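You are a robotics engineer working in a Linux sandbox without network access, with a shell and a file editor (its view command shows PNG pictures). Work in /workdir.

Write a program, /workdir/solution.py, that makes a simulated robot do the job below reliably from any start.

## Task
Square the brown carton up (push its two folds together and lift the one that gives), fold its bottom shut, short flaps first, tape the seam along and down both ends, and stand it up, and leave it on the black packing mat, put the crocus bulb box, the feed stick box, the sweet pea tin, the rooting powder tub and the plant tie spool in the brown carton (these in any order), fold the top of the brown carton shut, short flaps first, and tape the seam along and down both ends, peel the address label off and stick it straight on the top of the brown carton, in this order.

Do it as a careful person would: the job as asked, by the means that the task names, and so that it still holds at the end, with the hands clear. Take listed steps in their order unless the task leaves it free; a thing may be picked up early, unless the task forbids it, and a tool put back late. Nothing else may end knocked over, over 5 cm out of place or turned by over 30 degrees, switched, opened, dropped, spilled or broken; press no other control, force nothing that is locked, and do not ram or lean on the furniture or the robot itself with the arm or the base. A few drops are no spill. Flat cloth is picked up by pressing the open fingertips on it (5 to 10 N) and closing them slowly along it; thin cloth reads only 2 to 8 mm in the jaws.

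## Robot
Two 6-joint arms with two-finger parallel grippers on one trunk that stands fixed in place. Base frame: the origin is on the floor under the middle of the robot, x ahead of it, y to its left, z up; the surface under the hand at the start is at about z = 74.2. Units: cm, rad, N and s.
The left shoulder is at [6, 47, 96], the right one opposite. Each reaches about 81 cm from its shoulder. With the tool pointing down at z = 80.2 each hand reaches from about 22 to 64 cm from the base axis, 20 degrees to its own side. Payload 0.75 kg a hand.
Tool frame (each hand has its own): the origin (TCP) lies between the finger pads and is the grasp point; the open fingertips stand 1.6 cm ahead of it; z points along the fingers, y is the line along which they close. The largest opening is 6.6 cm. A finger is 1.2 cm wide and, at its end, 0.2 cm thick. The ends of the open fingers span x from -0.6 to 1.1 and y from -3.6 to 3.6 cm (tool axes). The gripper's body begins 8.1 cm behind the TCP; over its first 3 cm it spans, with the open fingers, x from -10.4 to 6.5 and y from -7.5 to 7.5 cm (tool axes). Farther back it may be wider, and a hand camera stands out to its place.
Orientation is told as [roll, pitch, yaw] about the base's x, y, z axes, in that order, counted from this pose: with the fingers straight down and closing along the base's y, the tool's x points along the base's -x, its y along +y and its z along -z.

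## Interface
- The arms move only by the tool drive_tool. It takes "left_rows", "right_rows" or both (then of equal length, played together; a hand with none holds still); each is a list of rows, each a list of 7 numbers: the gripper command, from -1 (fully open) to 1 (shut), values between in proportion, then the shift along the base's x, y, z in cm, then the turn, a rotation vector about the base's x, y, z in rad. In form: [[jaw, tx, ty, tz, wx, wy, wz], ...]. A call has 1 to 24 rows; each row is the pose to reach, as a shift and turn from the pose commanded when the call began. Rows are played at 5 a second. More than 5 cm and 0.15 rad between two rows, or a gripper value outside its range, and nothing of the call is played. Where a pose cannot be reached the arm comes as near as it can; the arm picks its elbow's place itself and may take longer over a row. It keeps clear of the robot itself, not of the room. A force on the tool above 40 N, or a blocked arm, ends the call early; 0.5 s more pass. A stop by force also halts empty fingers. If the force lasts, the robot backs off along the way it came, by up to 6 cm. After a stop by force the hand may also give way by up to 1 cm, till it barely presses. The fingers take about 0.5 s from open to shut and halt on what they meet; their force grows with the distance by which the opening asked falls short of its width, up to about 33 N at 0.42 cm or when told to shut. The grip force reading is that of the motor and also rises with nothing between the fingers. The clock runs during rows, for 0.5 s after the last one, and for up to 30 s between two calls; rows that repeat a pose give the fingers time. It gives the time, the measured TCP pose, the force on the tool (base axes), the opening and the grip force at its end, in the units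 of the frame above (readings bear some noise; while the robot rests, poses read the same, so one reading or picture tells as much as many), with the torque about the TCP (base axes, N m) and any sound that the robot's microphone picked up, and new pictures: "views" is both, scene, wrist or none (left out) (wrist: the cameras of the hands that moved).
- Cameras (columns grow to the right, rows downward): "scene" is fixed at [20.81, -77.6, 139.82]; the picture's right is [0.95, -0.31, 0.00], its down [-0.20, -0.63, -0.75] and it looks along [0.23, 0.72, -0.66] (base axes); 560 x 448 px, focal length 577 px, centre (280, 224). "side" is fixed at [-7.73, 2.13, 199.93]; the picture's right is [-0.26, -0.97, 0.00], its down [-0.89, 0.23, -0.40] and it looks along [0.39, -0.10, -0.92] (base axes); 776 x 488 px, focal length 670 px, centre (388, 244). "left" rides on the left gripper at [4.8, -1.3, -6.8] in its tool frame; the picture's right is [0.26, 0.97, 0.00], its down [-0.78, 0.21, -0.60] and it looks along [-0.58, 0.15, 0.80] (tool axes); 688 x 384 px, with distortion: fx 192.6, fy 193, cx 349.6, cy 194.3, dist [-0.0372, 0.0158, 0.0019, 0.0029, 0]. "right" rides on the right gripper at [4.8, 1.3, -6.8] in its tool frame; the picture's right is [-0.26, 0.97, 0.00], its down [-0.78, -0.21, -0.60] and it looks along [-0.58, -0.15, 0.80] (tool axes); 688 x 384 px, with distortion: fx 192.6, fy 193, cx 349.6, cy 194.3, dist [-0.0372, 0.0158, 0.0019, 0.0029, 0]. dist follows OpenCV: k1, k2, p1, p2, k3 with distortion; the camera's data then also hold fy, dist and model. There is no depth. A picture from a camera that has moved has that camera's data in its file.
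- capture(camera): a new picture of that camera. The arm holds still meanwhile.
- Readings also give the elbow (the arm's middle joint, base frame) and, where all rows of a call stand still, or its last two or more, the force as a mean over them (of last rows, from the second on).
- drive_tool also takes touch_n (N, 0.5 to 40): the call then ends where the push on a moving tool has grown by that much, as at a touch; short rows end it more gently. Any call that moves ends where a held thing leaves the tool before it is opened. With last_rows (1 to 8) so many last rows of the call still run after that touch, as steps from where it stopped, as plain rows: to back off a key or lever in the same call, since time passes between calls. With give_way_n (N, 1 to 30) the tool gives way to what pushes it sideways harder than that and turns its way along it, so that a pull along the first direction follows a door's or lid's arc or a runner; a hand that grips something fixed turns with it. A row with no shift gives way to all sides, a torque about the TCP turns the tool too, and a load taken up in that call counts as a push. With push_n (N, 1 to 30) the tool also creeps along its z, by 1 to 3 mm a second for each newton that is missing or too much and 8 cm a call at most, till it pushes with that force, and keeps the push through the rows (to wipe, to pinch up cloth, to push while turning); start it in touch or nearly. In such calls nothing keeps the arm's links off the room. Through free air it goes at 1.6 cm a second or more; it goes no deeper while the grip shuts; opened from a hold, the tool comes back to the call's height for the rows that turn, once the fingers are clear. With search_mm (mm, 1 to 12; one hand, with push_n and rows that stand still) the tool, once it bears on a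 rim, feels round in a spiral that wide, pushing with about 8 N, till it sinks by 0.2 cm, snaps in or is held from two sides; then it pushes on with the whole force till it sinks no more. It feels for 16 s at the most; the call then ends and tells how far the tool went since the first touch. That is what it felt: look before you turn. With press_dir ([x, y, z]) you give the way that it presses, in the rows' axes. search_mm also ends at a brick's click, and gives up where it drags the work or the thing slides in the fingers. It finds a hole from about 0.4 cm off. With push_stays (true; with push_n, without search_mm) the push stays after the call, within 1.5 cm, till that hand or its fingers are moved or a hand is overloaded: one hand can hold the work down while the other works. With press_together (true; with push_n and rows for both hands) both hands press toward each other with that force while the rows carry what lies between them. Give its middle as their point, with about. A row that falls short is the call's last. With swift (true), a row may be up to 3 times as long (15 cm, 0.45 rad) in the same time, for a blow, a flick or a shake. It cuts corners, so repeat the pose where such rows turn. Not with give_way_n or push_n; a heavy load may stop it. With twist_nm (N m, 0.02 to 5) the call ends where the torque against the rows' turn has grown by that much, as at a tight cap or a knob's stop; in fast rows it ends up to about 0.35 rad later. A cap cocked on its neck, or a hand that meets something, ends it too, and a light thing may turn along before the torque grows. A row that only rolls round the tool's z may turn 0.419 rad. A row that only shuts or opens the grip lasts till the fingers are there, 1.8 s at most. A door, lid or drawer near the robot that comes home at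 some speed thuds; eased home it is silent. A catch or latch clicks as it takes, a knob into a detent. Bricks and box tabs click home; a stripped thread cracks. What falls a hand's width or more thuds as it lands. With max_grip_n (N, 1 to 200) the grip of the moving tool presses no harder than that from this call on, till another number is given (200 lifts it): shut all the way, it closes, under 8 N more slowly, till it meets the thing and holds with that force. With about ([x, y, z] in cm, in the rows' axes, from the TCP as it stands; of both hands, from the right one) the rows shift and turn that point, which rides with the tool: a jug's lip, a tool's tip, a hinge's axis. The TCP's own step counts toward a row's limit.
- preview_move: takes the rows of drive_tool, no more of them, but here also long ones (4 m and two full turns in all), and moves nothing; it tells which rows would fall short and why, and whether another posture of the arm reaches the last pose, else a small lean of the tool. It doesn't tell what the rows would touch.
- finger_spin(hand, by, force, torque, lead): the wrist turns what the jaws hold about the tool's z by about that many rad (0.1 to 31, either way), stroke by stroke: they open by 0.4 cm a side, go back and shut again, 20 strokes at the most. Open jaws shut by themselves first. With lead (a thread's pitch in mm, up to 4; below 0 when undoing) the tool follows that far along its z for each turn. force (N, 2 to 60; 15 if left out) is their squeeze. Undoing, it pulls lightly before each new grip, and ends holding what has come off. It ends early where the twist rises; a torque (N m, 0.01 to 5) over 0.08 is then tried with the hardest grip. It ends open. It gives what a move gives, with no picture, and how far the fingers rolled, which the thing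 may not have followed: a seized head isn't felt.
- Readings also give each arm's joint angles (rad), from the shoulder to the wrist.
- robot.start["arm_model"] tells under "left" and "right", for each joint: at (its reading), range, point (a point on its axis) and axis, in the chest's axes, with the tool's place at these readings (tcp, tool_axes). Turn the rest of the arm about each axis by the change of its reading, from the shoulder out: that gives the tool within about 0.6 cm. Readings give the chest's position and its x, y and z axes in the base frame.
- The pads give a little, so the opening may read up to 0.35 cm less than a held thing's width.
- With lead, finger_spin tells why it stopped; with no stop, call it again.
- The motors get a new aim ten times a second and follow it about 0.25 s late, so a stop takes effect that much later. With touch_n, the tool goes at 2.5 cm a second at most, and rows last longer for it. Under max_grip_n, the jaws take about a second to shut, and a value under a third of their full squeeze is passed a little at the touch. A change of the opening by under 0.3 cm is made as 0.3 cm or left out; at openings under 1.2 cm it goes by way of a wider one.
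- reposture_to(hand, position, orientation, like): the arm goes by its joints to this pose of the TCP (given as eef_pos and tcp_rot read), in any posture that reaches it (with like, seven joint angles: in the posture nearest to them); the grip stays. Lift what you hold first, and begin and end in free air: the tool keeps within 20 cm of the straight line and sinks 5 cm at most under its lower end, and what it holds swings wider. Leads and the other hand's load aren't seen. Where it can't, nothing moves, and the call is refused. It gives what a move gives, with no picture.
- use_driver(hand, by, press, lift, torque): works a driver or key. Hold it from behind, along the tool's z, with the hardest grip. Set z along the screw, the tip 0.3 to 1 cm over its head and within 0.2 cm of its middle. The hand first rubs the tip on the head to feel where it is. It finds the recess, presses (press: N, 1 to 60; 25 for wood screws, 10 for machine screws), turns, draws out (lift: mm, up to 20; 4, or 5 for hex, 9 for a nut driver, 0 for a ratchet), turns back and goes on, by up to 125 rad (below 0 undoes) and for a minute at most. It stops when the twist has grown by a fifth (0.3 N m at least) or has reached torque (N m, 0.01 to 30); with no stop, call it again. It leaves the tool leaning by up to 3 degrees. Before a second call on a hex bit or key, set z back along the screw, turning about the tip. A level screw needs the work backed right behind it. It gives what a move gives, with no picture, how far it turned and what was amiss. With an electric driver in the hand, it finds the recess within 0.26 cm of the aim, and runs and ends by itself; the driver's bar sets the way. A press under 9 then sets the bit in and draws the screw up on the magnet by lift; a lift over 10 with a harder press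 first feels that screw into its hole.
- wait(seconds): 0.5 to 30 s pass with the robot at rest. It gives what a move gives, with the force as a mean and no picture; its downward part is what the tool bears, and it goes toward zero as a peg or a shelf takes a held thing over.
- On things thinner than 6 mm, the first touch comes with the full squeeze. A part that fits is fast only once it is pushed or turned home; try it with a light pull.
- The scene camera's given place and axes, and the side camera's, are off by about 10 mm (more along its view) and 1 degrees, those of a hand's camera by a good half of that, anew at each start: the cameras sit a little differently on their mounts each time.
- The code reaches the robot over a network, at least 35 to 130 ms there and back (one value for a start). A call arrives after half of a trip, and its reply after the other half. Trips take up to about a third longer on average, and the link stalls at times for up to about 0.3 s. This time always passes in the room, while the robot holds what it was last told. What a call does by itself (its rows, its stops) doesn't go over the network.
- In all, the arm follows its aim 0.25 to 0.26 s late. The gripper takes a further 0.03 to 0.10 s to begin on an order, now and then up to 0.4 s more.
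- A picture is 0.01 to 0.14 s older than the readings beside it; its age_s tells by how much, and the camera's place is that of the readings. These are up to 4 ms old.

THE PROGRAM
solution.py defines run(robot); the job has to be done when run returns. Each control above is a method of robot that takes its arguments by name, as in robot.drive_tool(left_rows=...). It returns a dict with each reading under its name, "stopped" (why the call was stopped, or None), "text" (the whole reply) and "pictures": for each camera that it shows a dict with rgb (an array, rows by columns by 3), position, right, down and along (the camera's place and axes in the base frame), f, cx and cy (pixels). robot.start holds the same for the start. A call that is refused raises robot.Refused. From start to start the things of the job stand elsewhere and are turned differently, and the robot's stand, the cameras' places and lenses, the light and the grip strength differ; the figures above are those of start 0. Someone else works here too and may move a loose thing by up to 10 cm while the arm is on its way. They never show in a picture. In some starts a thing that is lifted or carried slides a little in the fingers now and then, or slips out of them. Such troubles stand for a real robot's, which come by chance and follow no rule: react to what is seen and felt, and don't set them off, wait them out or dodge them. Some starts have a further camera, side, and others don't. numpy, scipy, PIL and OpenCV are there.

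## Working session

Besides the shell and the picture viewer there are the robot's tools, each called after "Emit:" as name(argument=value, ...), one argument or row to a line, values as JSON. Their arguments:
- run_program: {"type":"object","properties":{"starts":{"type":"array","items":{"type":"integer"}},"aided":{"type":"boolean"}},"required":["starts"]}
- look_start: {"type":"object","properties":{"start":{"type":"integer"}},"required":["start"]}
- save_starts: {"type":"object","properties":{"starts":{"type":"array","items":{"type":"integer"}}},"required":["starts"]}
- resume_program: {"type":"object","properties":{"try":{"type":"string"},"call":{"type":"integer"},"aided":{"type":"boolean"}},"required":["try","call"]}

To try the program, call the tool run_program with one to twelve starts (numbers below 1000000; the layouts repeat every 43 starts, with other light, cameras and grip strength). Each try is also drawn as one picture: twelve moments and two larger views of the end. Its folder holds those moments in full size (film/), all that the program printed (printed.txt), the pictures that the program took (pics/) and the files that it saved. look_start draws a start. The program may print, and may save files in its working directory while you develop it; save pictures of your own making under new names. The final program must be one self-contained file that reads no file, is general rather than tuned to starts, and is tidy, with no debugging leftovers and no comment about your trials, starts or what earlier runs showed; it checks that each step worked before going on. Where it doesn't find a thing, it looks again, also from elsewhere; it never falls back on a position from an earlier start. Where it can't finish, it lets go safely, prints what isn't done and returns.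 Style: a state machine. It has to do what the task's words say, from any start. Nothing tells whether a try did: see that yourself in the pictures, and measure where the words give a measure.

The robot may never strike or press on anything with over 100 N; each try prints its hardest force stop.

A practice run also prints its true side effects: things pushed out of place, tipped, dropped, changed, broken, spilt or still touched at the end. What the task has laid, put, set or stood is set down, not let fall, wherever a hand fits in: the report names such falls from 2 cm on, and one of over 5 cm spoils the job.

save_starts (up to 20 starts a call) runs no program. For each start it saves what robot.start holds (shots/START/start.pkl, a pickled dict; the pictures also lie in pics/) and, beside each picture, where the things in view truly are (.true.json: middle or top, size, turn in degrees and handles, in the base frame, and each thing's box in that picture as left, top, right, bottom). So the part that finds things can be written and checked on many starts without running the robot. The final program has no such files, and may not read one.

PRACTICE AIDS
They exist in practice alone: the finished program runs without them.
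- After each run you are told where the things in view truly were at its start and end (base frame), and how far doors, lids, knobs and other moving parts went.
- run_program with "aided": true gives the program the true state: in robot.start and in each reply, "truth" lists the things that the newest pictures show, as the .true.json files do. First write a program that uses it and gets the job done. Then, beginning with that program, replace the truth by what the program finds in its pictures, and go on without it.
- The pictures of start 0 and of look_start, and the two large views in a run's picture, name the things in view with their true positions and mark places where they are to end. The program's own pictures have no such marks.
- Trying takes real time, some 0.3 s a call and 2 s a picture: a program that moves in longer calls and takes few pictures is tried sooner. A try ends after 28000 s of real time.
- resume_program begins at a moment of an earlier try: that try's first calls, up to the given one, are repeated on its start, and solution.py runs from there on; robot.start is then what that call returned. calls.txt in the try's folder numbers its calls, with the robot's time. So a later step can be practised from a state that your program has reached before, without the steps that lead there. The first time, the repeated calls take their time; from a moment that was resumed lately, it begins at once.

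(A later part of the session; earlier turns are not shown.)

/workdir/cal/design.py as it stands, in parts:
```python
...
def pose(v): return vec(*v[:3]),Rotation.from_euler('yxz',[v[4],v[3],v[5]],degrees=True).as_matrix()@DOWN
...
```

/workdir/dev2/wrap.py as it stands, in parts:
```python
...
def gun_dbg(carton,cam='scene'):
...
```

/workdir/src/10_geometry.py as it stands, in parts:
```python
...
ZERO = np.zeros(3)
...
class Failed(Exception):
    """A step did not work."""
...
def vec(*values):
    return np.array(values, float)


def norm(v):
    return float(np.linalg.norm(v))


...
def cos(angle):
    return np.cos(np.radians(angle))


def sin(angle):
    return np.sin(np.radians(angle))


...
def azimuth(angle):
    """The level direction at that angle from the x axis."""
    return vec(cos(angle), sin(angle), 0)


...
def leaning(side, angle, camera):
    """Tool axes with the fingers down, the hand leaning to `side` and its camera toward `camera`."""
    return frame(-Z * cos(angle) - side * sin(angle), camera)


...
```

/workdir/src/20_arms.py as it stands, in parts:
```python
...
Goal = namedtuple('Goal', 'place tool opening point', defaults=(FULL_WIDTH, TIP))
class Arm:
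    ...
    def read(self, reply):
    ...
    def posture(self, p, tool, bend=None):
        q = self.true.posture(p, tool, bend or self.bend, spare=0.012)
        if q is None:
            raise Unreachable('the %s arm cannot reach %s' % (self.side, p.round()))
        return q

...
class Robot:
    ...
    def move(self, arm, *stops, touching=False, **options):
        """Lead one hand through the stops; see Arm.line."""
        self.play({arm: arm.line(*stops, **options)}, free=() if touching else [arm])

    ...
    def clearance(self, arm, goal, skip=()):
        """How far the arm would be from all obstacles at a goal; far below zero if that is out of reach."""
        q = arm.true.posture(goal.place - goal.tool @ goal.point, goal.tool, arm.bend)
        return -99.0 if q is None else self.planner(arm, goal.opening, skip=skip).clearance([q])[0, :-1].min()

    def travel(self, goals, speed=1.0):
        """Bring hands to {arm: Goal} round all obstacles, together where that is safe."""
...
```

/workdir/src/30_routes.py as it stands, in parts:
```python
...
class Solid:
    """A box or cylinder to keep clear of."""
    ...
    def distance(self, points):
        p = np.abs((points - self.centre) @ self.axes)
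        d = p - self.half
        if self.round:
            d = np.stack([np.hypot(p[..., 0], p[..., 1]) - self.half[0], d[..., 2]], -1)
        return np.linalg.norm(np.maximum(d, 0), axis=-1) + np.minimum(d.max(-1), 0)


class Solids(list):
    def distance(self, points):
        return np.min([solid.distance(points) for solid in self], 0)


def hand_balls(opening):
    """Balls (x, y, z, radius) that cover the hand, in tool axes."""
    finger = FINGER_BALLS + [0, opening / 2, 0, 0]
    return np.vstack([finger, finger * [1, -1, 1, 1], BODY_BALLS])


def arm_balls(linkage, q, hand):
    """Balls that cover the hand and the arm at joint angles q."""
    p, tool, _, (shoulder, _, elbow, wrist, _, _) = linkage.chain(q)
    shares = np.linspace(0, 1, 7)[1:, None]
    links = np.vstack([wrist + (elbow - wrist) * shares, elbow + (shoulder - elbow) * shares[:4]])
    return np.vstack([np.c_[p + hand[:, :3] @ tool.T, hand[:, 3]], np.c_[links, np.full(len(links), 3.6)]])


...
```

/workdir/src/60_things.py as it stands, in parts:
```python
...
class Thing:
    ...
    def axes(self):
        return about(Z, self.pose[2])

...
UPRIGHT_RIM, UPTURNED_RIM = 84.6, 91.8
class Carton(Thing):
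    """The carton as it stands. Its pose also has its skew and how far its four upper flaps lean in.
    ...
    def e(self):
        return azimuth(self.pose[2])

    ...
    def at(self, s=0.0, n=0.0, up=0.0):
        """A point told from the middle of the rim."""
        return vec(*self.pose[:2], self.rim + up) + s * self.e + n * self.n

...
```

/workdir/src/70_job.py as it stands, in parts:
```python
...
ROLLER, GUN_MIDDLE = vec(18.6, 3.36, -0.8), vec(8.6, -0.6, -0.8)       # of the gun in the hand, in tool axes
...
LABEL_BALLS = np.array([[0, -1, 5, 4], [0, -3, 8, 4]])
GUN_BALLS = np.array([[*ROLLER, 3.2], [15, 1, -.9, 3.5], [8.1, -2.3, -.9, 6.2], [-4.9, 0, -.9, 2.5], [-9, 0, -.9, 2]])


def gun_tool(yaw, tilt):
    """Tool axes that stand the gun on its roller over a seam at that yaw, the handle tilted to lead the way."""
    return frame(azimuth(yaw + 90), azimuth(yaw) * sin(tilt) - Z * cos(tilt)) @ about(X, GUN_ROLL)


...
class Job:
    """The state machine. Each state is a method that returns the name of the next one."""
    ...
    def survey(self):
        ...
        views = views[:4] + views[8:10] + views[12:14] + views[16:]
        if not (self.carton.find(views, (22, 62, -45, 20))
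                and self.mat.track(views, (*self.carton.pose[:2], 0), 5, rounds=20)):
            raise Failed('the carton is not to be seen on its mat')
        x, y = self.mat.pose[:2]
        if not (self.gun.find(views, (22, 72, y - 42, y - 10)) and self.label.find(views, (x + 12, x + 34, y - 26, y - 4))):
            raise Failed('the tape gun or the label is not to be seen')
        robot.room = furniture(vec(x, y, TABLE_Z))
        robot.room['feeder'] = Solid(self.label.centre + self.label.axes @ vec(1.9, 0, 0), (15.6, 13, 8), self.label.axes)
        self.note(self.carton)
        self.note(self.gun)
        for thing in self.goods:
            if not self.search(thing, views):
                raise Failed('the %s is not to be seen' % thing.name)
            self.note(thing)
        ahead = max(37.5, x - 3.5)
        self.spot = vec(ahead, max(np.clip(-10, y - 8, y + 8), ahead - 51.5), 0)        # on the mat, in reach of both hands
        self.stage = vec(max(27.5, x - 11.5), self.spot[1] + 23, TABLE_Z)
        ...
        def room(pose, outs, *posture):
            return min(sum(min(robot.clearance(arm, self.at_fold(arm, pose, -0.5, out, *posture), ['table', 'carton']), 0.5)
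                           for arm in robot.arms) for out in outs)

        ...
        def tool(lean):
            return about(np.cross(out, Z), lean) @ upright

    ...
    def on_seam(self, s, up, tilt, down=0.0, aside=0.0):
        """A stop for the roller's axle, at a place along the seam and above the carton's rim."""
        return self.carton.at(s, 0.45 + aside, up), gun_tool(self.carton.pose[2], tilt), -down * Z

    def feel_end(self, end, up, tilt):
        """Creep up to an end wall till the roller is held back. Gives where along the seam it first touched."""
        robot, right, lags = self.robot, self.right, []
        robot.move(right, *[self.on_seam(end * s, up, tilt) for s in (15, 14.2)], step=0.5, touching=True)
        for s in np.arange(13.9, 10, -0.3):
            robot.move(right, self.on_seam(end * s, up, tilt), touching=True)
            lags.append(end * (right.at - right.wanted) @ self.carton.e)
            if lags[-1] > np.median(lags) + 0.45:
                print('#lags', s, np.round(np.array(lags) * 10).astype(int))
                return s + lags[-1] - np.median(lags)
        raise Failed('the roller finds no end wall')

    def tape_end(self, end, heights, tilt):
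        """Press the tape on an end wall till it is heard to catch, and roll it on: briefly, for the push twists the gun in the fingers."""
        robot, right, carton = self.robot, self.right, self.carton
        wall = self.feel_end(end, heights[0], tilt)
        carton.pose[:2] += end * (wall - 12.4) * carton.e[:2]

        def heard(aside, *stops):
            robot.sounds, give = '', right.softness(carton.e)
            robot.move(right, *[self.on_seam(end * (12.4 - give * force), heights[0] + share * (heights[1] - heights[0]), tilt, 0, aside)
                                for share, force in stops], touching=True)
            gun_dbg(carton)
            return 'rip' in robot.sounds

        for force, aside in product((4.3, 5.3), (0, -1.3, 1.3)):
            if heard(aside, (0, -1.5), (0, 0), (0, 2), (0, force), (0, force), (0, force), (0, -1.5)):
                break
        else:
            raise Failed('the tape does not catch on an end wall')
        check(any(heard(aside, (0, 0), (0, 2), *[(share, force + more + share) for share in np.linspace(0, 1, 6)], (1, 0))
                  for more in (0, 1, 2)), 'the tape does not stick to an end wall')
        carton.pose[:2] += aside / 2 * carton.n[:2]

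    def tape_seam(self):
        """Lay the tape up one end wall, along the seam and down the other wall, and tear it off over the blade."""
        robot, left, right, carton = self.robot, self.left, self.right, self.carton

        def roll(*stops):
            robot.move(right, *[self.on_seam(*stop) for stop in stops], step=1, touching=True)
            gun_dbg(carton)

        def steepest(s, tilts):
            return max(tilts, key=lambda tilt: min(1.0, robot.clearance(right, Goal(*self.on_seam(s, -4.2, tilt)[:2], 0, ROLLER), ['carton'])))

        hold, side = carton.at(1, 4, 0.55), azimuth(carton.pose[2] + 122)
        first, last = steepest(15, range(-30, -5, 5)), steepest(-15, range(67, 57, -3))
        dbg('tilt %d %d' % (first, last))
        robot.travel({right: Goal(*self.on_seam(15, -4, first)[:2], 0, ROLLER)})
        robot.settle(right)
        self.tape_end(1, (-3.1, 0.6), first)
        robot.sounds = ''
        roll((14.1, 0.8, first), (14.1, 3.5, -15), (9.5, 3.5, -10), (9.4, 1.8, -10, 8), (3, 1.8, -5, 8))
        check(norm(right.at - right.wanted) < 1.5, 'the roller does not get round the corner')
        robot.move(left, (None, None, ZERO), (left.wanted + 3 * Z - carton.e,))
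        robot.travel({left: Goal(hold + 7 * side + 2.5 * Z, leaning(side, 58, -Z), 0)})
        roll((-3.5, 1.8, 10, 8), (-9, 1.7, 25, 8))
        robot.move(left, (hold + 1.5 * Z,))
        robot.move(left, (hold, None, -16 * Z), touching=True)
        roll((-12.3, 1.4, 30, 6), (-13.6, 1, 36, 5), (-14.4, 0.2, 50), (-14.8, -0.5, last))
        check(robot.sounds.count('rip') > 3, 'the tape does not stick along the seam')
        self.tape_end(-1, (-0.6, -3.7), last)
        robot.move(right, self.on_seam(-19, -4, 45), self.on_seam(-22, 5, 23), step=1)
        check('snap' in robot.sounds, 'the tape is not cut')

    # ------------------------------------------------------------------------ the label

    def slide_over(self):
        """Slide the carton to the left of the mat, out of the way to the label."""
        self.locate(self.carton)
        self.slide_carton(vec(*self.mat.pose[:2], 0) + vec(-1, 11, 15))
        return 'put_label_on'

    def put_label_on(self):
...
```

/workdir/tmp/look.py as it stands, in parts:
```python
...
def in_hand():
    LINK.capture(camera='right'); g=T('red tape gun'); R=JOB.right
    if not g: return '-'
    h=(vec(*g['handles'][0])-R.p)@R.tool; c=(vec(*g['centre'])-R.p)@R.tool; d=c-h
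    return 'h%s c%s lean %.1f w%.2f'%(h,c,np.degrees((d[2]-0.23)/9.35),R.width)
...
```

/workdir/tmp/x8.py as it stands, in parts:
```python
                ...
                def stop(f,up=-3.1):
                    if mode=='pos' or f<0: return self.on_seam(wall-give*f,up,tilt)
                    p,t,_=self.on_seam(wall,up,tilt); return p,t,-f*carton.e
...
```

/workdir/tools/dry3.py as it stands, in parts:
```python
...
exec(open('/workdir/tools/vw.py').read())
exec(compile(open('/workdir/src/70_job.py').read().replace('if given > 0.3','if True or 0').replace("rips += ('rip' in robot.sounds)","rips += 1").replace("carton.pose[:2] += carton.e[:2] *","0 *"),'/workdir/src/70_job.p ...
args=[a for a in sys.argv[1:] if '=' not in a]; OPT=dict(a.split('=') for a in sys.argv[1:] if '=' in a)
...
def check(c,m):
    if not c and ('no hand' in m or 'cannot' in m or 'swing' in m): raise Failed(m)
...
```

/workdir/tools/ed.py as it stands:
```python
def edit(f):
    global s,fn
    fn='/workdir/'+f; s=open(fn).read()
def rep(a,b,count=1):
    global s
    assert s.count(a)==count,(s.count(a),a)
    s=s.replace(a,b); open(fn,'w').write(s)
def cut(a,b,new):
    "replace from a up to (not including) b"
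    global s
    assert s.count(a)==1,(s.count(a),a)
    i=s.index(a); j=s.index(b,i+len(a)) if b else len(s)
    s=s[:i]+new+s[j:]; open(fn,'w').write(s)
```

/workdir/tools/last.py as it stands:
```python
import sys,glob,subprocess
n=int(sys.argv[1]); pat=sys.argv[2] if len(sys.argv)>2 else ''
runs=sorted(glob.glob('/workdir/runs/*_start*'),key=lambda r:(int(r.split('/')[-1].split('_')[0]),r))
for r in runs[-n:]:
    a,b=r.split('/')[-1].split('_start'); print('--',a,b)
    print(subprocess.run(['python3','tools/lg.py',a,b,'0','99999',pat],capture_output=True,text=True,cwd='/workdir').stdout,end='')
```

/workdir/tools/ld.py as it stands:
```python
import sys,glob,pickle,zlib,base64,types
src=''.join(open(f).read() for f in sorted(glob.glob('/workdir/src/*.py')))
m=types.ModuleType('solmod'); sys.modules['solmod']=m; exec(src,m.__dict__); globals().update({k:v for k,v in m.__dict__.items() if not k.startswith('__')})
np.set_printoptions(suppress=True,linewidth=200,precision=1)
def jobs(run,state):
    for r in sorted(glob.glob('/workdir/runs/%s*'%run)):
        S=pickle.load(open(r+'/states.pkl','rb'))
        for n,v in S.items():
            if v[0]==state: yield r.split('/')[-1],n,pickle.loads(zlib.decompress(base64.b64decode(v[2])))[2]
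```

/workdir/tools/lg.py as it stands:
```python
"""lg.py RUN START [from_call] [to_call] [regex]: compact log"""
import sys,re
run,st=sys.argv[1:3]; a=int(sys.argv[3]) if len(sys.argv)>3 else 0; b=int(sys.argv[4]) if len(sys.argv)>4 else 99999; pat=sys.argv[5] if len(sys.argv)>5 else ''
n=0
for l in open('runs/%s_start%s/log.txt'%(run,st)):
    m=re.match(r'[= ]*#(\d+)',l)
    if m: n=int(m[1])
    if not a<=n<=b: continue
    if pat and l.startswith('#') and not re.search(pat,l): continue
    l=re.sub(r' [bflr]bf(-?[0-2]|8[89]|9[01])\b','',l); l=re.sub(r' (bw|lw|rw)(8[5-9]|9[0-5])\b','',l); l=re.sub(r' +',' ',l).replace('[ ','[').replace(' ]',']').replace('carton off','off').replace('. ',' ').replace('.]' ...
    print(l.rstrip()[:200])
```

Emit:
resume_program(
  try="172_start57",
  call=161,
  aided=true,
)

```text
start 57: the program ran to its end; ended at 663 s after 276 calls; force stops 1, the hardest at 46 N; side effects: sw carton back bottom is still touched; sw carton front bottom is still touched; picture: runs/175_start57/film.png
truly, at the start (base frame, cm): brown carton middle [43.5, -9.5, 74.4], turned -90.0 degrees; black packing mat top [43.5, -17.0, 74.2], turned 90.0 degrees; crocus bulb box middle [32.5, 18.8, 76.0], turned -115.0 degrees; brown carton inside top [39.0, -9.5, 82.0], turned -90.0 degrees; feed stick box middle [45.0, 12.5, 75.2], turned -87.0 degrees; sweet pea tin middle [53.0, 8.1, 75.2], turned -117.0 degrees; rooting powder tub middle [64.0, -10.7, 76.0], turned -69.0 degrees; plant tie spool middle [61.9, 14.8, 76.0], turned -19.0 degrees; address label middle [66.5, -27.0, 81.5], turned -90.0 degrees; brown carton left bottom flap middle [35.0, -6.0, 75.0], turned to 0.0 degrees (shut 90.0, open 0.0); brown carton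 left wall middle [43.5, -6.0, 75.0], turned to 2.0 degrees (shut 90.0, open 0.0); brown carton front bottom flap middle [34.6, -9.5, 74.4], turned to 0.0 degrees (shut 90.0, open 0.0); brown carton back bottom flap middle [34.6, -24.5, 75.3], turned to 0.0 degrees (shut 90.0, open 0.0); brown carton back wall middle [43.5, -24.5, 75.3], turned to 178.0 degrees (shut 90.0, open 0.0); brown carton right bottom flap middle [35.0, -28.0, 74.6], turned to -0.0 degrees (shut 90.0, open 0.0); brown carton left top flap middle [52.0, -6.0, 75.0], turned to 0.0 degrees (shut 90.0, open 0.0)
truly, at the end (base frame, cm): brown carton middle [44.5, -5.0, 86.8], turned 139.0 degrees; black packing mat top [43.5, -17.0, 74.2], turned 90.0 degrees; crocus bulb box middle [33.7, 29.2, 76.0], turned -32.0 degrees; brown carton inside top [39.4, -10.8, 91.3], turned 139.0 degrees; feed stick box middle [45.0, 12.5, 75.2], turned -87.0 degrees; sweet pea tin middle [53.0, 8.1, 75.2], turned -117.0 degrees; rooting powder tub middle [55.1, 19.7, 76.0], turned -6.0 degrees; plant tie spool middle [61.9, 14.8, 76.0], turned -19.0 degrees; address label middle [66.5, -27.0, 81.5], turned -90.0 degrees; brown carton right bottom flap middle [33.5, -5.9, 91.3], turned to 93.8 degrees (shut 90.0, open 0.0); brown carton back bottom flap middle [36.4, -13.4, 92.8], turned to 76.5 degrees (shut 90.0, open 0.0); brown carton front bottom flap middle [42.0, -7.8, 92.7], turned to 77.6 degrees (shut 90.0, open 0.0); brown carton right wall middle [30.7, -3.3, 86.8], turned to 87.4 degrees (shut 90.0, open 0.0); brown carton back wall middle [33.9, -16.2, 86.8], turned to 92.6 degrees (shut 90.0, open 0.0); brown carton left bottom flap middle [44.9, -15.3, 91.4], turned to 91.4 degrees (shut 90.0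, open 0.0); brown carton right top flap middle [30.8, -3.3, 78.4], turned to -0.0 degrees (shut 90.0, open 0.0)
truly, parts that move: brown carton left bottom flap turns from 90 (shut) to 0 (open) degrees: 0 at the start, 0 to 91.7 on the way, 91.4 at the end; brown carton left wall turns from 90 (shut) to 0 (open) degrees: 2 at the start, 2 to 87.6 on the way, 87.4 at the end; brown carton front bottom flap turns from 90 (shut) to 0 (open) degrees: 0 at the start, 0 to 90.4 on the way, 77.6 at the end; brown carton back bottom flap turns from 90 (shut) to 0 (open) degrees: 0 at the start, -1.4 to 90.5 on the way, 76.5 at the end; brown carton back wall turns from 90 (shut) to 0 (open) degrees: 178 at the start, 92.4 to 178 on the way, 92.6 at the end; brown carton right bottom flap turns from 90 (shut) to 0 (open) degrees: -0 at the start, -0 to 94.2 on the way, 93.8 at the end; brown carton left top flap turns from 90 (shut) to 0 (open) degrees: 0 at the start, 0 to 0 on the way, 0 at the end; brown carton right wall turns from 90 (shut) to 0 (open) degrees: 87.4 at the start, 87.4 to 87.6 on the way, 87.4 at the end
13:42:20 end #437 t663 real 299
```

```bash
cd /workdir && python3 tools/last.py 1 '# |FAIL|Trace|MOVED'
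```

```text
-- 175 57
== #161 t264 r0 x_press
 #201 heard rip
# res pos -30 0 w2.20 -0.0/-0.3 -0.7/-0.4 -1.1/-0.5 | 0.5/-0.6R [1.2 -0.3 -0.6] 3.5/-0.9 | 4.1/-1.0 [1.2 -0.4 -0.7] 5.8/-1.1
 #209 heard snap
# res force -30 0 w2.17 1.3/-0.4 0.5/-0.5 0.7/-0.6 | 1.9/-0.7 [-0.6 0 -0.2] 4.2/-0.9 | 3.9/-0.9 [-0.6 -0.1 -0.3] 5.1/-1.0
 #288 heard rip
# res force -50 0 w2.11 0.6/-0.4 0.5/-0.5 0.2/-0.6 | 0.3/-0.6R [-0.3 -0.1 -0.1] 0.4/-0.6 | 0.6/-0.6 [-0.4 -0.1 -0.2] 0.4/-0.6
 #296 heard snap
# res pos -30 -0.4 w2.08 0.6/-0.5 -0.4/-0.6 0.3/-0.8 | 0.6/-0.9 [1.6 -0.5 -0.8] 0.4/-0.8 | 1.1/-0.9 [1.5 -0.5 -0.7] 1.7/-0.9
 #360 MOVED red tape gun by [0.5 -0.9 0 1 0] in take_gun>set_opening
# res force -30 -0.4 w2.05 0.3/-0.5 -0.5/-0.7 -0.4/-0.8 | -0.3/-0.8 [-0.5 -0.1 -0.3] 0.3/-0.8 | 0.3/-0.9 [-0.6 -0.1 -0.5] 0.8/-0.9
 #403 STOP stopped in row 1 (right hand): the force on the tool passed its limit at 46 N (the readings are from after the
# an arm was stopped (stopped in row 1 (right hand): the force on the tool passed its limit at 46 N (the readings are from after the stop))
 #405 MOVED red tape gun by [11.8 16.1 18.9 149 83] in travel
 #406 MOVED red tape gun by [-1.4 1.3 -0.5 -15 0] in travel
 #407 MOVED red tape gun by [-0.2 0.2 1.5 -5 3] in settle
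 #410 MOVED red tape gun by [-0.6 0.6 0.8 -1 0] in feel_end
 #414 MOVED red tape gun by [-0.9 0.8 0.1 0 0] in feel_end
 #421 MOVED red tape gun by [-0.5 0.6 0.5 -3 2] in
 #422 MOVED red tape gun by [0.8 -1.1 0.2 -1 0] in
 #424 MOVED brown carton by [-0.9 0.3 0.1 2 0] in
 #424 MOVED red tape gun by [-0.9 1.4 -0.5 1 0] in
 #426 MOVED red tape gun by [0.9 -1.3 0.6 -2 0] in
# res force -30 -0.8 w4.19 0.8/-0.7 1.6/-0.5 2.0/-0.6 | 2.6/-0.6 [-0.4 0.1 0.8] 2.4/-0.6 | 2.9/-0.7 [-0.7 0.2 0.5] 2.8/-0.6
 #428 MOVED red tape gun by [6.7 -6.3 5.1 -2 1] in
 #429 MOVED red tape gun by [-1.8 -20.3 -6.9 -142 1] in put_gun_back>travel
 #430 MOVED red tape gun by [-0.1 0.3 -6 -4 0] in put_gun_back
 #431 MOVED red tape gun by [-8.9 11.8 -7 1 -59] in put_gun_back
 #432 MOVED red tape gun by [-3.5 -1.6 -4.4 14 -24] in put_gun_back
 #433 MOVED red tape gun by [-1.3 -2.4 -1.8 11 -6] in put_gun_back
 #434 MOVED red tape gun by [-0.5 0.2 -0.9 -1 -6] in put_gun_back>set_opening
end #437 t663 real 299
```

```bash
cd /workdir && sed -n 1,110p src/30_routes.py; cat > tmp/t.py <<'EOF'
exec(open('tools/ld.py').read())
for name,n,J in jobs('172','put_gun_away'):
    if J.carton.rim>90: continue
    R=J.right; robot=J.robot; o=[]
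    for t in (-30,-45):
        g=Goal(*J.on_seam(14.5,-3.6,t)[:2],0,ROLLER); q=R.true.posture(g.place-g.tool@g.point,g.tool,-1)
        B=arm_balls(R.true,q,np.vstack([hand_balls(0),GUN_BALLS]))
        for k in ('feeder','table'):
            d=robot.room[k].distance(B[:,:3])-B[:,3]; i=d.argmin(); o.append('%s %.1f #%d'%(k,d[i],i-len(B)))
    print(name[4:],J.carton.pose[:3],J.label.pose,(J.label.centre-J.carton.at())@J.carton.axes,*o)
print(hand_balls(0))
EOF
python3 tmp/t.py
```

```text
# ---------------------------------------------------------------------------- routes

BODY_BALLS = np.array([[x, y, -9.8, 1.8] for x in (-2, 2) for y in (-5.9, -3, 0, 3, 5.9)]
                      + [[-5.3, 0, -11.5, 2.6], [-8, 1, -11, 2.6], [-8, -1, -11, 2.6], [4.6, 0, -8.6, 2.1],
                         [0, 0, -13, 3.2], [0, 0, -16.5, 3.2], [0, 0, -20, 3.6]])
CUBE = np.array([[x, y, z] for x in (-.5, .5) for y in (-.5, .5) for z in (-.5, .5)])
FINGER_BALLS = np.array([[0, .2, 1, .7], [-.1, .55, -.8, 1.1], [-.3, 1, -3.2, 1.7], [-.5, 1.4, -6.2, 2.2]])


class Solid:
    """A box or cylinder to keep clear of."""

    def __init__(self, centre, size, axes=np.eye(3), round=False):
        self.centre, self.half, self.axes, self.round = vec(*centre), vec(*size) / 2, axes, round

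    def corners(self, spare=0.0):
        return self.centre + (2 * CUBE * (self.half + spare)) @ self.axes.T

    def distance(self, points):
        p = np.abs((points - self.centre) @ self.axes)
        d = p - self.half
        if self.round:
            d = np.stack([np.hypot(p[..., 0], p[..., 1]) - self.half[0], d[..., 2]], -1)
        return np.linalg.norm(np.maximum(d, 0), axis=-1) + np.minimum(d.max(-1), 0)


class Solids(list):
    def distance(self, points):
        return np.min([solid.distance(points) for solid in self], 0)


def hand_balls(opening):
    """Balls (x, y, z, radius) that cover the hand, in tool axes."""
    finger = FINGER_BALLS + [0, opening / 2, 0, 0]
    return np.vstack([finger, finger * [1, -1, 1, 1], BODY_BALLS])


def arm_balls(linkage, q, hand):
    """Balls that cover the hand and the arm at joint angles q."""
    p, tool, _, (shoulder, _, elbow, wrist, _, _) = linkage.chain(q)
    shares = np.linspace(0, 1, 7)[1:, None]
    links = np.vstack([wrist + (elbow - wrist) * shares, elbow + (shoulder - elbow) * shares[:4]])
    return np.vstack([np.c_[p + hand[:, :3] @ tool.T, hand[:, 3]], np.c_[links, np.full(len(links), 3.6)]])


def ball_gap(a, b):
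    """The least distance between the balls a, or each set of them, and the balls b."""
    return (np.linalg.norm(a[..., None, :3] - b[:, :3], axis=-1) - a[..., 3:] - b[:, 3]).min((-2, -1))


class Planner:
    """Finds a way for one arm between solids and past the other arm."""

    def __init__(self, linkage, hand, solids, other_arm):
        self.linkage, self.hand, self.solids, self.other_arm = linkage, hand, solids, other_arm
        self.ends, self.gap, self.slope = [], 0.0, 0.0

    def clearance(self, way):
        """For each posture, its distance from each solid and, last, from the other arm."""
        balls = np.array([arm_balls(self.linkage, q, self.hand) for q in way])
        gaps = [(solid.distance(balls[..., :3]) - balls[..., 3]).min(1) for solid in self.solids]
        return np.array(gaps + [ball_gap(balls, self.other_arm) - 1.0]).T

    def is_clear(self, way):
        """A way must keep the gap, but may close in on something as it nears an end that lies close to it."""
        if way is None:
            return False
        places = np.array([self.linkage.forward(q)[0] for q in way])
        needs = [gaps + self.slope * np.linalg.norm(places - place, axis=1)[:, None] for place, gaps in self.ends]
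        return (self.clearance(way) > np.minimum(self.gap, np.min(needs, 0))).all()

    def straight(self, start, end):
        a, b, way = self.linkage.forward(start), self.linkage.forward(end), [start]
        count = int(max(norm(b[0] - a[0]) / 2, norm(rotvec_of(b[1] @ a[1].T)) / 0.08)) + 1
        for share in np.arange(1, count + 1) / count:
            q = self.linkage.inverse(*between(a, b, share), way[-1])
            if margin(q) < 0.04 or q[4] * np.sign(start[4]) < 0.2 or np.abs(q - way[-1]).max() > 0.25:
                return None
            way.append(q)
        return np.array(way) if np.abs(way[-1] - end).max() < 0.01 else None

    def leg(self, start, end):
        """A clear way that is straight for the hand or else for the joints, or None."""
        way = self.straight(start, end)
        if self.is_clear(way):
            return way
        way = np.linspace(start, end, int(np.abs((end - start) * [1, 1, 1, .5, .6, .4]).max() / 0.05) + 2)
        return way if self.is_clear(way) else None

    def route(self, start, end):
        """Postures from start to end, with ample room if there is such a way."""
        self.ends = [(self.linkage.forward(q)[0], self.clearance([q])[0] - 0.15) for q in (start, end)]
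        check(self.ends[1][1][-1] > -1.5, 'the other arm is in the way')
        for self.gap, self.slope, attempts in ((4, 0.3, 60), (2.5, 0.15, 120), (1.5, 0, 800)):
            way = self.arch(start, end)
            way = self.search(start, end, attempts) if way is None else way
            if way is not None:
                return way
        raise Unreachable('an arm finds no way')

    def arch(self, start, end):
        """The lowest clear way that goes up, across and down, or None."""
        def lift(q, height):
            p, tool = self.linkage.forward(q)
            top = self.linkage.posture(p + height * Z, tool, np.sign(q[4])) if height else q
            return None if top is None else self.leg(q, top) if height else q[None]

        ups, downs = ([(height, lift(q, height)) for height in (0, 5, 10, 16)] for q in (start, end))
        for (_, up), (_, down) in sorted(product(ups, downs), key=lambda pair: pair[0][0] + pair[1][0]):
            across = None if up is None or down is None else self.leg(up[-1], down[-1])
start49 [ 37.4 -13.9 -49.6] [ 61.5 -32.    0.1] [29.3  6.6 -6.8] feeder -0.2 #-13 table 3.7 #-15 feeder -3.1 #-13 table 3.7 #-15
start51 [ 39.4 -10.  -48.4] [ 66.6 -17.4  -0.4] [23.6 15.5 -6.8] feeder 2.7 #-13 table 3.7 #-15 feeder 1.4 #-13 table 3.7 #-15
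start55 [ 40.  -10.4 -49.2] [ 63.2 -27.2   0.6] [28.   6.6 -6.8] feeder -0.5 #-13 table 3.7 #-15 feeder -3.4 #-13 table 3.7 #-15
start59 [ 38.9  -9.7 -48.4] [ 63.2 -19.  -11.6] [23.2 12.  -6.8] feeder 0.7 #-13 table 3.7 #-15 feeder -0.6 #-13 table 3.7 #-15
start61 [ 40.  -10.2 -50.4] [ 69.7 -30.9  -1.1] [34.9  9.6 -6.8] feeder 3.7 #-13 table 3.7 #-15 feeder 1.7 #-13 table 3.7 #-15
start63 [ 39.  -10.  -47.2] [ 66.5 -27.    3. ] [31.2  8.6 -6.8] feeder 1.3 #-13 table 3.7 #-15 feeder -1.1 #-13 table 3.7 #-15
start65 [ 40.8 -10.5 -48.2] [ 69.2 -32.4  -6.8] [35.2  6.6 -6.8] feeder 2.3 #-13 table 3.7 #-15 feeder -0.0 #-13 table 3.7 #-15
[[  0.    0.2   1.    0.7]
 [ -0.1   0.6  -0.8   1.1]
 [ -0.3   1.   -3.2   1.7]
 [ -0.5   1.4  -6.2   2.2]
 [  0.   -0.2   1.    0.7]
 [ -0.1  -0.6  -0.8   1.1]
 [ -0.3  -1.   -3.2   1.7]
 [ -0.5  -1.4  -6.2   2.2]
 [ -2.   -5.9  -9.8   1.8]
 [ -2.   -3.   -9.8   1.8]
 [ -2.    0.   -9.8   1.8]
 [ -2.    3.   -9.8   1.8]
 [ -2.    5.9  -9.8   1.8]
 [  2.   -5.9  -9.8   1.8]
 [  2.   -3.   -9.8   1.8]
 [  2.    0.   -9.8   1.8]
 [  2.    3.   -9.8   1.8]
 [  2.    5.9  -9.8   1.8]
 [ -5.3   0.  -11.5   2.6]
 [ -8.    1.  -11.    2.6]
 [ -8.   -1.  -11.    2.6]
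 [  4.6   0.   -8.6   2.1]
 [  0.    0.  -13.    3.2]
 [  0.    0.  -16.5   3.2]
 [  0.    0.  -20.    3.6]]
```

```bash
cd /workdir && python3 - <<'EOF'
import json,glob
seen=set()
for f in glob.glob('shots/*/pics/*.true.json')[:60]:
    d=json.load(open(f))
    for t in (d if isinstance(d,list) else d.get('things',d.values())):
        if isinstance(t,dict) and t.get('name') in ('label feeder','address label','red tape gun') and t['name'] not in seen: seen.add(t['name']); print(t)
EOF
python3 tools/pic.py 172 55 any 60 -27 79 14 330 4 545 552 553 560 561; ls runs/172_start55/pics/*.png | sed 's/.*\///' | tr '\n' ' ' | cut -c1-200
```

```text
{'name': 'address label', 'centre': [65.8, -18.9, 81.5], 'size': [7.6, 11.4, 0.0], 'yaw': -101.0, 'tilt': 0, 'foot_top_z': [81.4, 81.6], 'box': [551, 169, 611, 227]}
[533, 533, 533, 584, 584]
000_left.png 000_right.png 000_scene.png 000_side.png 004_left.png 005_right.png 008_left.png 009_right.png 011_left.png 012_right.png 015_left.png 016_right.png 018_left.png 019_right.png 022_left.pn
```

View /workdir/tmp/a.png

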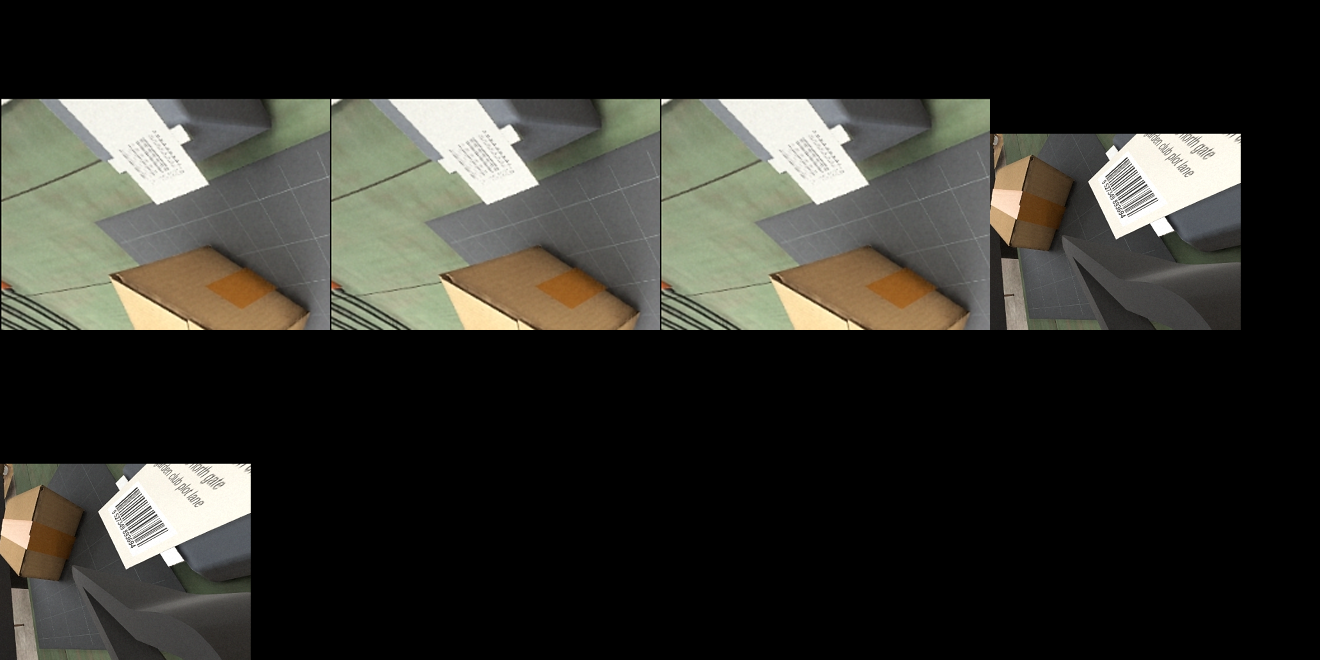

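```bash
cd /workdir && cat > tmp/t.py <<'EOF'
exec(open('tools/ld.py').read())
GB=np.array([[*ROLLER, 3.2], [15, 1, -.9, 3.5], [-4.9, 0, -.9, 2.5], [-9, 0, -.9, 2]]+[[8.1+3.2*cos(a), -2.3+3.2*sin(a), -.9, 3.2] for a in range(0,360,60)])
for run in ('172','144'):
  for name,n,J in list(jobs(run,'stand_on_top')):
    R=J.right; robot=J.robot; L=J.label; R.carried=GB; R.goal_q=R.true.posture(vec(45,-40,100),gun_tool(-45,0),-1)
    robot.room['feeder']=Solids([Solid(L.centre+L.axes@vec(3.9,0,0),(11.6,13,8),L.axes),Solid(L.centre,(11.8,8,8),L.axes)])
    for t in J.goods: robot.room.pop(t.name)
    robot.room.pop('tape gun'); o=[]
    for dx,dy,yaw in ((0,0,-47),(0,0,-52),(0,0,-57),(0,-3,-47),(0,-3,-52)):
        J.carton=Carton(UPRIGHT_RIM,(J.spot[0]+dx,J.spot[1]+dy,yaw,0,90,90,90,90))
        def best(s,ts,need):
            return next((t for t in ts if robot.clearance(R,Goal(*J.on_seam(s,-3.8,t)[:2],0,ROLLER),['carton'])>need),0)
        o.append('%4d %2d |'%(best(14.6,range(-55,-5,5),0.8),best(-15,range(70,40,-3),0.5)))
    print(name[9:].ljust(4),J.mat.pose[:2].round(),J.spot[:2],*o)
EOF
python3 tmp/t.py
```

```text
45   [ 44. -17.] [ 41. -10.]  -35 64 |  -55 64 |  -55 64 |  -40 64 |  -55 64 |
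49   [ 39. -22.] [ 37.5 -14. ]  -20 64 |  -25 64 |  -40 64 |  -20 64 |  -25 64 |
51   [43. -7.] [ 40. -10.]  -55 64 |  -55 64 |  -55 64 |  -55 64 |  -55 64 |
55   [ 44. -17.] [ 40.4 -10. ]  -20 64 |  -20 64 |  -30 64 |  -20 64 |  -25 64 |
57   [ 44. -17.] [ 40.1 -10. ]  -25 64 |  -40 64 |  -55 64 |  -25 64 |  -55 64 |
59   [43. -7.] [ 39.8 -10. ]  -55 64 |  -55 64 |  -55 64 |  -55 64 |  -55 64 |
60   [ 43. -22.] [ 39.8 -11.7]  -30 64 |  -40 64 |  -55 64 |  -30 64 |  -40 64 |
61   [ 44. -17.] [ 40.3 -10. ]  -45 64 |  -55 64 |  -55 64 |  -45 64 |  -55 64 |
62   [ 39. -23.] [ 37.5 -14. ]  -20 64 |  -25 64 |  -45 64 |  -20 64 |  -25 64 |
63   [ 43. -17.] [ 39.2 -10. ]  -35 64 |  -55 64 |  -55 64 |  -40 64 |  -55 64 |
64   [39. -7.] [ 37.5 -10. ]  -55 64 |  -55 64 |  -55 64 |  -55 64 |  -55 64 |
65   [ 44. -22.] [ 40.6 -10.9]  -40 64 |  -55 64 |  -55 64 |  -40 64 |  -55 64 |
119  [39. -7.] [ 37.5 -10. ]    0 64 |  -55 64 |  -55 64 |  -55 64 |  -55 64 |
43   [ 39. -21.] [ 37.5 -13.2]  -20 64 |  -25 64 |  -55 64 |  -20 64 |  -30 64 |
44   [ 43. -12.] [ 39.7 -10. ]  -55 64 |  -55 64 |  -55 64 |  -55 64 |  -55 64 |
46   [39. -7.] [ 37.5 -10. ]  -55 64 |  -55 64 |  -55 64 |  -55 64 |  -55 64 |
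48   [ 39. -12.] [ 37.5 -10. ]    0 64 |  -20 64 |  -55 64 |    0 64 |  -15 64 |
50   [ 43. -17.] [ 39.7 -10. ]  -25 64 |  -40 64 |  -55 64 |  -25 64 |  -55 64 |
52   [43. -7.] [ 39.4 -10. ]  -55 64 |  -55 64 |  -55 64 |  -55 64 |  -55 64 |
53   [ 39. -17.] [ 37.5 -10. ]  -20 64 |  -25 64 |  -55 64 |  -20 64 |  -35 64 |
54   [39. -7.] [ 37.5 -10. ]  -55 64 |  -55 64 |  -55 64 |  -55 64 |  -55 64 |
56   [43. -2.] [ 39.4 -10. ]  -55 64 |  -55 64 |  -55 64 |  -55 64 |  -55 64 |
58   [ 44. -12.] [ 40.5 -10. ]  -25 64 |  -55 64 |  -55 64 |  -55 64 |  -55 64 |
90   [ 39. -17.] [ 37.5 -10. ]    0 64 |    0 64 |  -15 64 |    0 64 |    0 64 |
```

```bash
cd /workdir && python3 tools/lg.py 172 64 598 680 | cut -c1-170; ls runs/172_start64/fit6*; sed -n 600,640p runs/172_start64/calls.txt | cut -c1-90 | awk 'NR%3==1'; python3 -c "
import cv2,numpy as np,glob
f=sorted(glob.glob('runs/172_start64/fit6*tape*'))
ims=[cv2.imread(x) for x in f[:3]]
cv2.imwrite('tmp/a.png',np.hstack(ims))"
```

```text
#598 see carton [37.5 -11 -47.2 -3.6 90 90 137.2 90] q1.8 moved 0.5 off [0 0.1 0.2]_[32 -16.2 79.4] y133 t90 btf90 ftf90 ltf95 rtf92
#602 see tape gun [57.2 -40.4 5] q1.7 moved 0.5 None
 #611 MOVED brown carton by [-2.8 1.6 0 -8 0] in seal>tape_seam>travel
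seal: the roller finds no end wall
 #634 STOP stopped in row 9 (right hand): the held thing left the tool
#649 see carton [35.4 -9.8 -54.3 -2.6 90 90 49.9 57] q1.7 moved 2.4 off [0.5 0 -0.7]_[29.4 -14.6 79.4] y125 t90 btf53 ftf53 ltf95 rtf92
 #651 MOVED brown carton by [2 0 0 10 0] in seal>straighten>slide_carton
#656 see carton [36.4 -8.9 -44.9 -3.1 90 90 53.4 57.3] q1.7 moved 0.1 off [0.4 0 -0.1]_[31.2 -14.6 79.4] y135 t90 btf53 ftf53 ltf95 rtf92
#669 see carton [36.5 -8.9 -45.5 -4 90 90 142 90] q1.8 moved 1.6 off [0.3 -0.1 0.5]_[31.2 -14.6 79.4] y135 t90 btf90 ftf90 ltf95 rtf92
#673 see tape gun [47.1 -43.2 36] q0.0 moved 10.4 None
#674 see tape gun [46.9 -43 38.1] q0.0 moved 10.6 None
#674 see tape gun [46.8 -43.8 34.2] q0.0 moved 10.9 None
#674 see tape gun [66.5 -31.1 117.1] q0.9 moved 0.5 None
#676 see tape gun [63 -43.9 0.8] q0.0 moved 6.9 None
#677 see tape gun [44.9 -42.9 33.7] q0.0 moved 12.5 None
#677 see tape gun [44.4 -43.2 33.6] q0.0 moved 13.0 None
#677 see tape gun [66.5 -31.1 117.1] q0.9 moved 0.4 None
#679 see tape gun [63.1 -43.9 2.8] q0.0 moved 6.9 None
#680 see tape gun [47.3 -43.3 36.3] q0.0 moved 10.3 None
#680 see tape gun [50.2 -54.6 117.9] q0.6 moved 15.9 None
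#680 see tape gun [66.4 -31.1 117.2] q0.9 moved 1.0 None
runs/172_start64/fit602_tape.png
runs/172_start64/fit649_carton.png
runs/172_start64/fit656_carton.png
runs/172_start64/fit669_carton.png
runs/172_start64/fit673_tape.png
runs/172_start64/fit674_tape.png
runs/172_start64/fit676_tape.png
runs/172_start64/fit677_tape.png
runs/172_start64/fit679_tape.png
runs/172_start64/fit680_tape.png
runs/172_start64/fit682_tape.png
runs/172_start64/fit683_tape.png
runs/172_start64/fit699_carton.png
600 1011.2 s reposture_to
603 1014.9 s drive_tool
606 1018.1 s drive_tool
609 1027.1 s drive_tool
612 1031.8 s drive_tool
615 1034.8 s drive_tool
618 1037.2 s drive_tool
621 1039.6 s drive_tool
624 1042.0 s drive_tool
627 1044.4 s drive_tool
630 1048.3 s drive_tool
633 1052.9 s drive_tool
636 1058.7 s drive_tool
639 1061.2 s drive_tool
```

View /workdir/tmp/a.png

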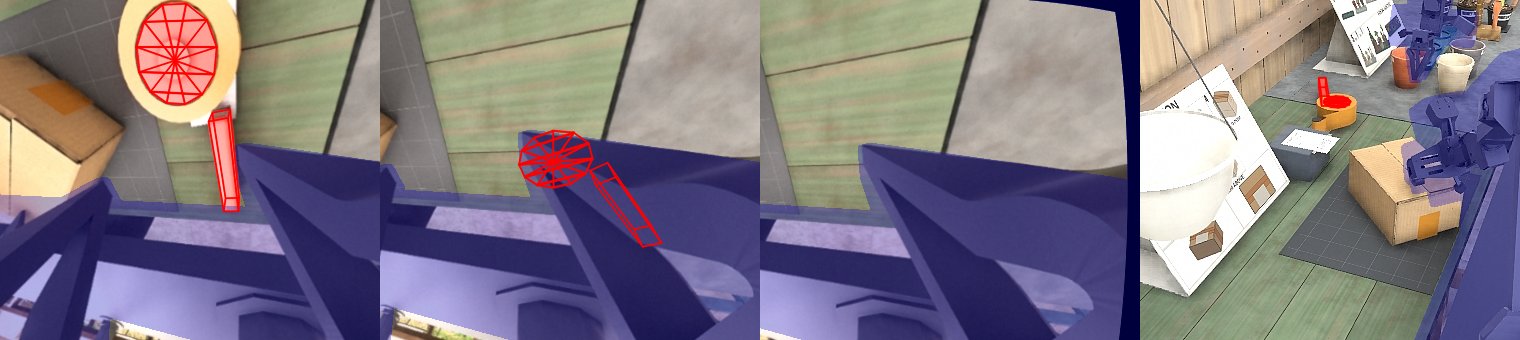

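```bash
cd /workdir && cat > tmp/e.py <<'EOF'
exec(open('tools/ed.py').read()); edit('src/70_job.py')
cut("GUN_BALLS = np.array","\n\ndef gun_tool","""GUN_BALLS = np.array([[*ROLLER, 3.2], [15, 1, -.9, 3.5], [-4.9, 0, -.9, 2.5], [-9, 0, -.9, 2]]
                     + [[*vec(8.1, -2.3, -.9) + 3.2 * azimuth(angle), 3.3] for angle in range(0, 360, 60)])
""")
rep("""        robot.room['feeder'] = Solid(self.label.centre + self.label.axes @ vec(1.9, 0, 0), (15.6, 13, 8), self.label.axes)
""","""        robot.room['feeder'] = Solids(Solid(self.label.centre + back * self.label.axes[:, 0], (11.8, width, 8), self.label.axes)
                                      for back, width in ((0, 8), (3.8, 13)))
""")
cut("    def tape_end(","    def tape_seam(",'''    def catch(self, stop, forces):
        """Press the roller on ever harder, if need be a little to the side, till the tape is heard to catch."""
        for aside in (0, -1.3, 1.3):
            for force in forces:
                if self.roll(stop(force, aside), stop(force, aside)):
                    self.carton.pose[:2] += aside * self.carton.n[:2]
                    return force
            self.roll(stop(0, aside), stop(-1.5, aside))
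        raise Failed('the tape does not catch')

    def tape_end(self, end, heights, tilt):
        """Stick the tape to an end wall in one push, for each push twists the gun in the fingers."""
        carton = self.carton
        carton.pose[:2] += end * (self.feel_end(end, heights[0], tilt) - 12.4) * carton.e[:2]

        def on_wall(force, aside=0.0, share=0.0):
            return (*self.on_seam(end * 12.4, np.interp(share, (0, 1), heights), tilt, 0, aside)[:2], -end * force * carton.e)

        force = self.catch(on_wall, np.arange(3.4, 6.5, 0.6))
        check(any(self.roll(*[on_wall(force + more + 0.6 * share, 0, share) for share in np.linspace(0, 1, 6)])
                  for more in (0.5, 1.5, 2.5)), 'the tape does not stick to an end wall')
        self.roll(on_wall(0, 0, 1))

''')
rep('''    def feel_end(''','''    def roll(self, *stops):
        """Lead the roller through the stops. Gives how often tape was heard to come off the roll."""
        self.robot.sounds = ''
        self.robot.move(self.right, *stops, step=1, touching=True)
        gun_dbg(self.carton)
        return self.robot.sounds.count('rip')

    def feel_end(''')
cut("        def roll(*stops):","        def steepest",'''        def roll(*stops):
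            return self.roll(*[self.on_seam(*stop) for stop in stops])

''')
rep("range(-30, -5, 5)","range(-50, -5, 5)")
cut("""        robot.sounds = ''
        roll((14.1, 0.8""","""    # ------------------------------------------------------------------------ the label""",'''        rips = roll((14.1, 0.8, first), (14.1, 3.5, -15), (9.5, 3.5, -10), (9.4, 2.3, -10))
        self.catch(lambda force, aside: self.on_seam(9.4, 1.8, -10, force, aside), [8])
        rips = roll((3, 1.8, -5, 8))
        check(norm(right.at - right.wanted) < 1.5, 'the roller does not get round the corner')
        robot.move(left, (None, None, ZERO), (left.wanted + 3 * Z - carton.e,))
        robot.travel({left: Goal(hold + 7 * side + 2.5 * Z, leaning(side, 58, -Z), 0)})
        rips += roll((-3.5, 1.8, 10, 8), (-9, 1.7, 25, 8))
        robot.move(left, (hold + 1.5 * Z,))
        robot.move(left, (hold, None, -16 * Z), touching=True)
        rips += roll((-12.3, 1.4, 30, 6), (-13.6, 1, 36, 5), (-14.4, 0.2, 50), (-14.8, -0.5, last))
        check(rips > 3, 'the tape does not stick along the seam')
        self.tape_end(-1, (-0.6, -3.7), last)
        roll((-19, -4, 45), (-22, 5, 23))
        check('snap' in robot.sounds, 'the tape is not cut')

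''')
EOF
python3 tmp/e.py; grep -h 'heard' runs/174_*/log.txt runs/168_*/log.txt | tr '\n' ' '; sed -n '/def tape_seam/,/the label/p' src/70_job.py | head -24
```

```text
  #554 heard rip   #556 heard rip   #558 heard rip   #559 heard rip   #563 heard rrrip   #567 heard rip   #575 heard rip   #577 heard rrip   #579 heard snap   #146 heard rip   #148 heard rip   #150 heard rrip   #151 heard rip   #155 heard rrrip   #159 heard rip   #167 heard rip   #169 heard rip   #171 heard snap     def tape_seam(self):
        """Lay the tape up one end wall, along the seam and down the other wall, and tear it off over the blade."""
        robot, left, right, carton = self.robot, self.left, self.right, self.carton

        def roll(*stops):
            return self.roll(*[self.on_seam(*stop) for stop in stops])

        def steepest(s, tilts):
            return max(tilts, key=lambda tilt: min(1.0, robot.clearance(right, Goal(*self.on_seam(s, -4.2, tilt)[:2], 0, ROLLER), ['carton'])))

        hold, side = carton.at(1, 4, 0.55), azimuth(carton.pose[2] + 122)
        first, last = steepest(15, range(-50, -5, 5)), steepest(-15, range(67, 57, -3))
        dbg('tilt %d %d' % (first, last))
        robot.travel({right: Goal(*self.on_seam(15, -4, first)[:2], 0, ROLLER)})
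        robot.settle(right)
        self.tape_end(1, (-3.1, 0.6), first)
        rips = roll((14.1, 0.8, first), (14.1, 3.5, -15), (9.5, 3.5, -10), (9.4, 2.3, -10))
        self.catch(lambda force, aside: self.on_seam(9.4, 1.8, -10, force, aside), [8])
        rips = roll((3, 1.8, -5, 8))
        check(norm(right.at - right.wanted) < 1.5, 'the roller does not get round the corner')
        robot.move(left, (None, None, ZERO), (left.wanted + 3 * Z - carton.e,))
        robot.travel({left: Goal(hold + 7 * side + 2.5 * Z, leaning(side, 58, -Z), 0)})
        rips += roll((-3.5, 1.8, 10, 8), (-9, 1.7, 25, 8))
        robot.move(left, (hold + 1.5 * Z,))
```

```bash
cd /workdir && sed -i 's/        rips = roll((14.1, 0.8, first)/        roll((14.1, 0.8, first)/' src/70_job.py && cat >> tmp/look.py <<'EOF'
_os=Job.tape_end
def tape_end(self,end,heights,tilt):
    if end>0: print('#%d inhand'%LINK.n,in_hand())
    _os(self,end,heights,tilt)
Job.tape_end=tape_end
EOF
./mk -r 172 'seal:*' FIRST=x_seal SIDE=1 tmp/look.py > /dev/null
```

```text
(no output)
```

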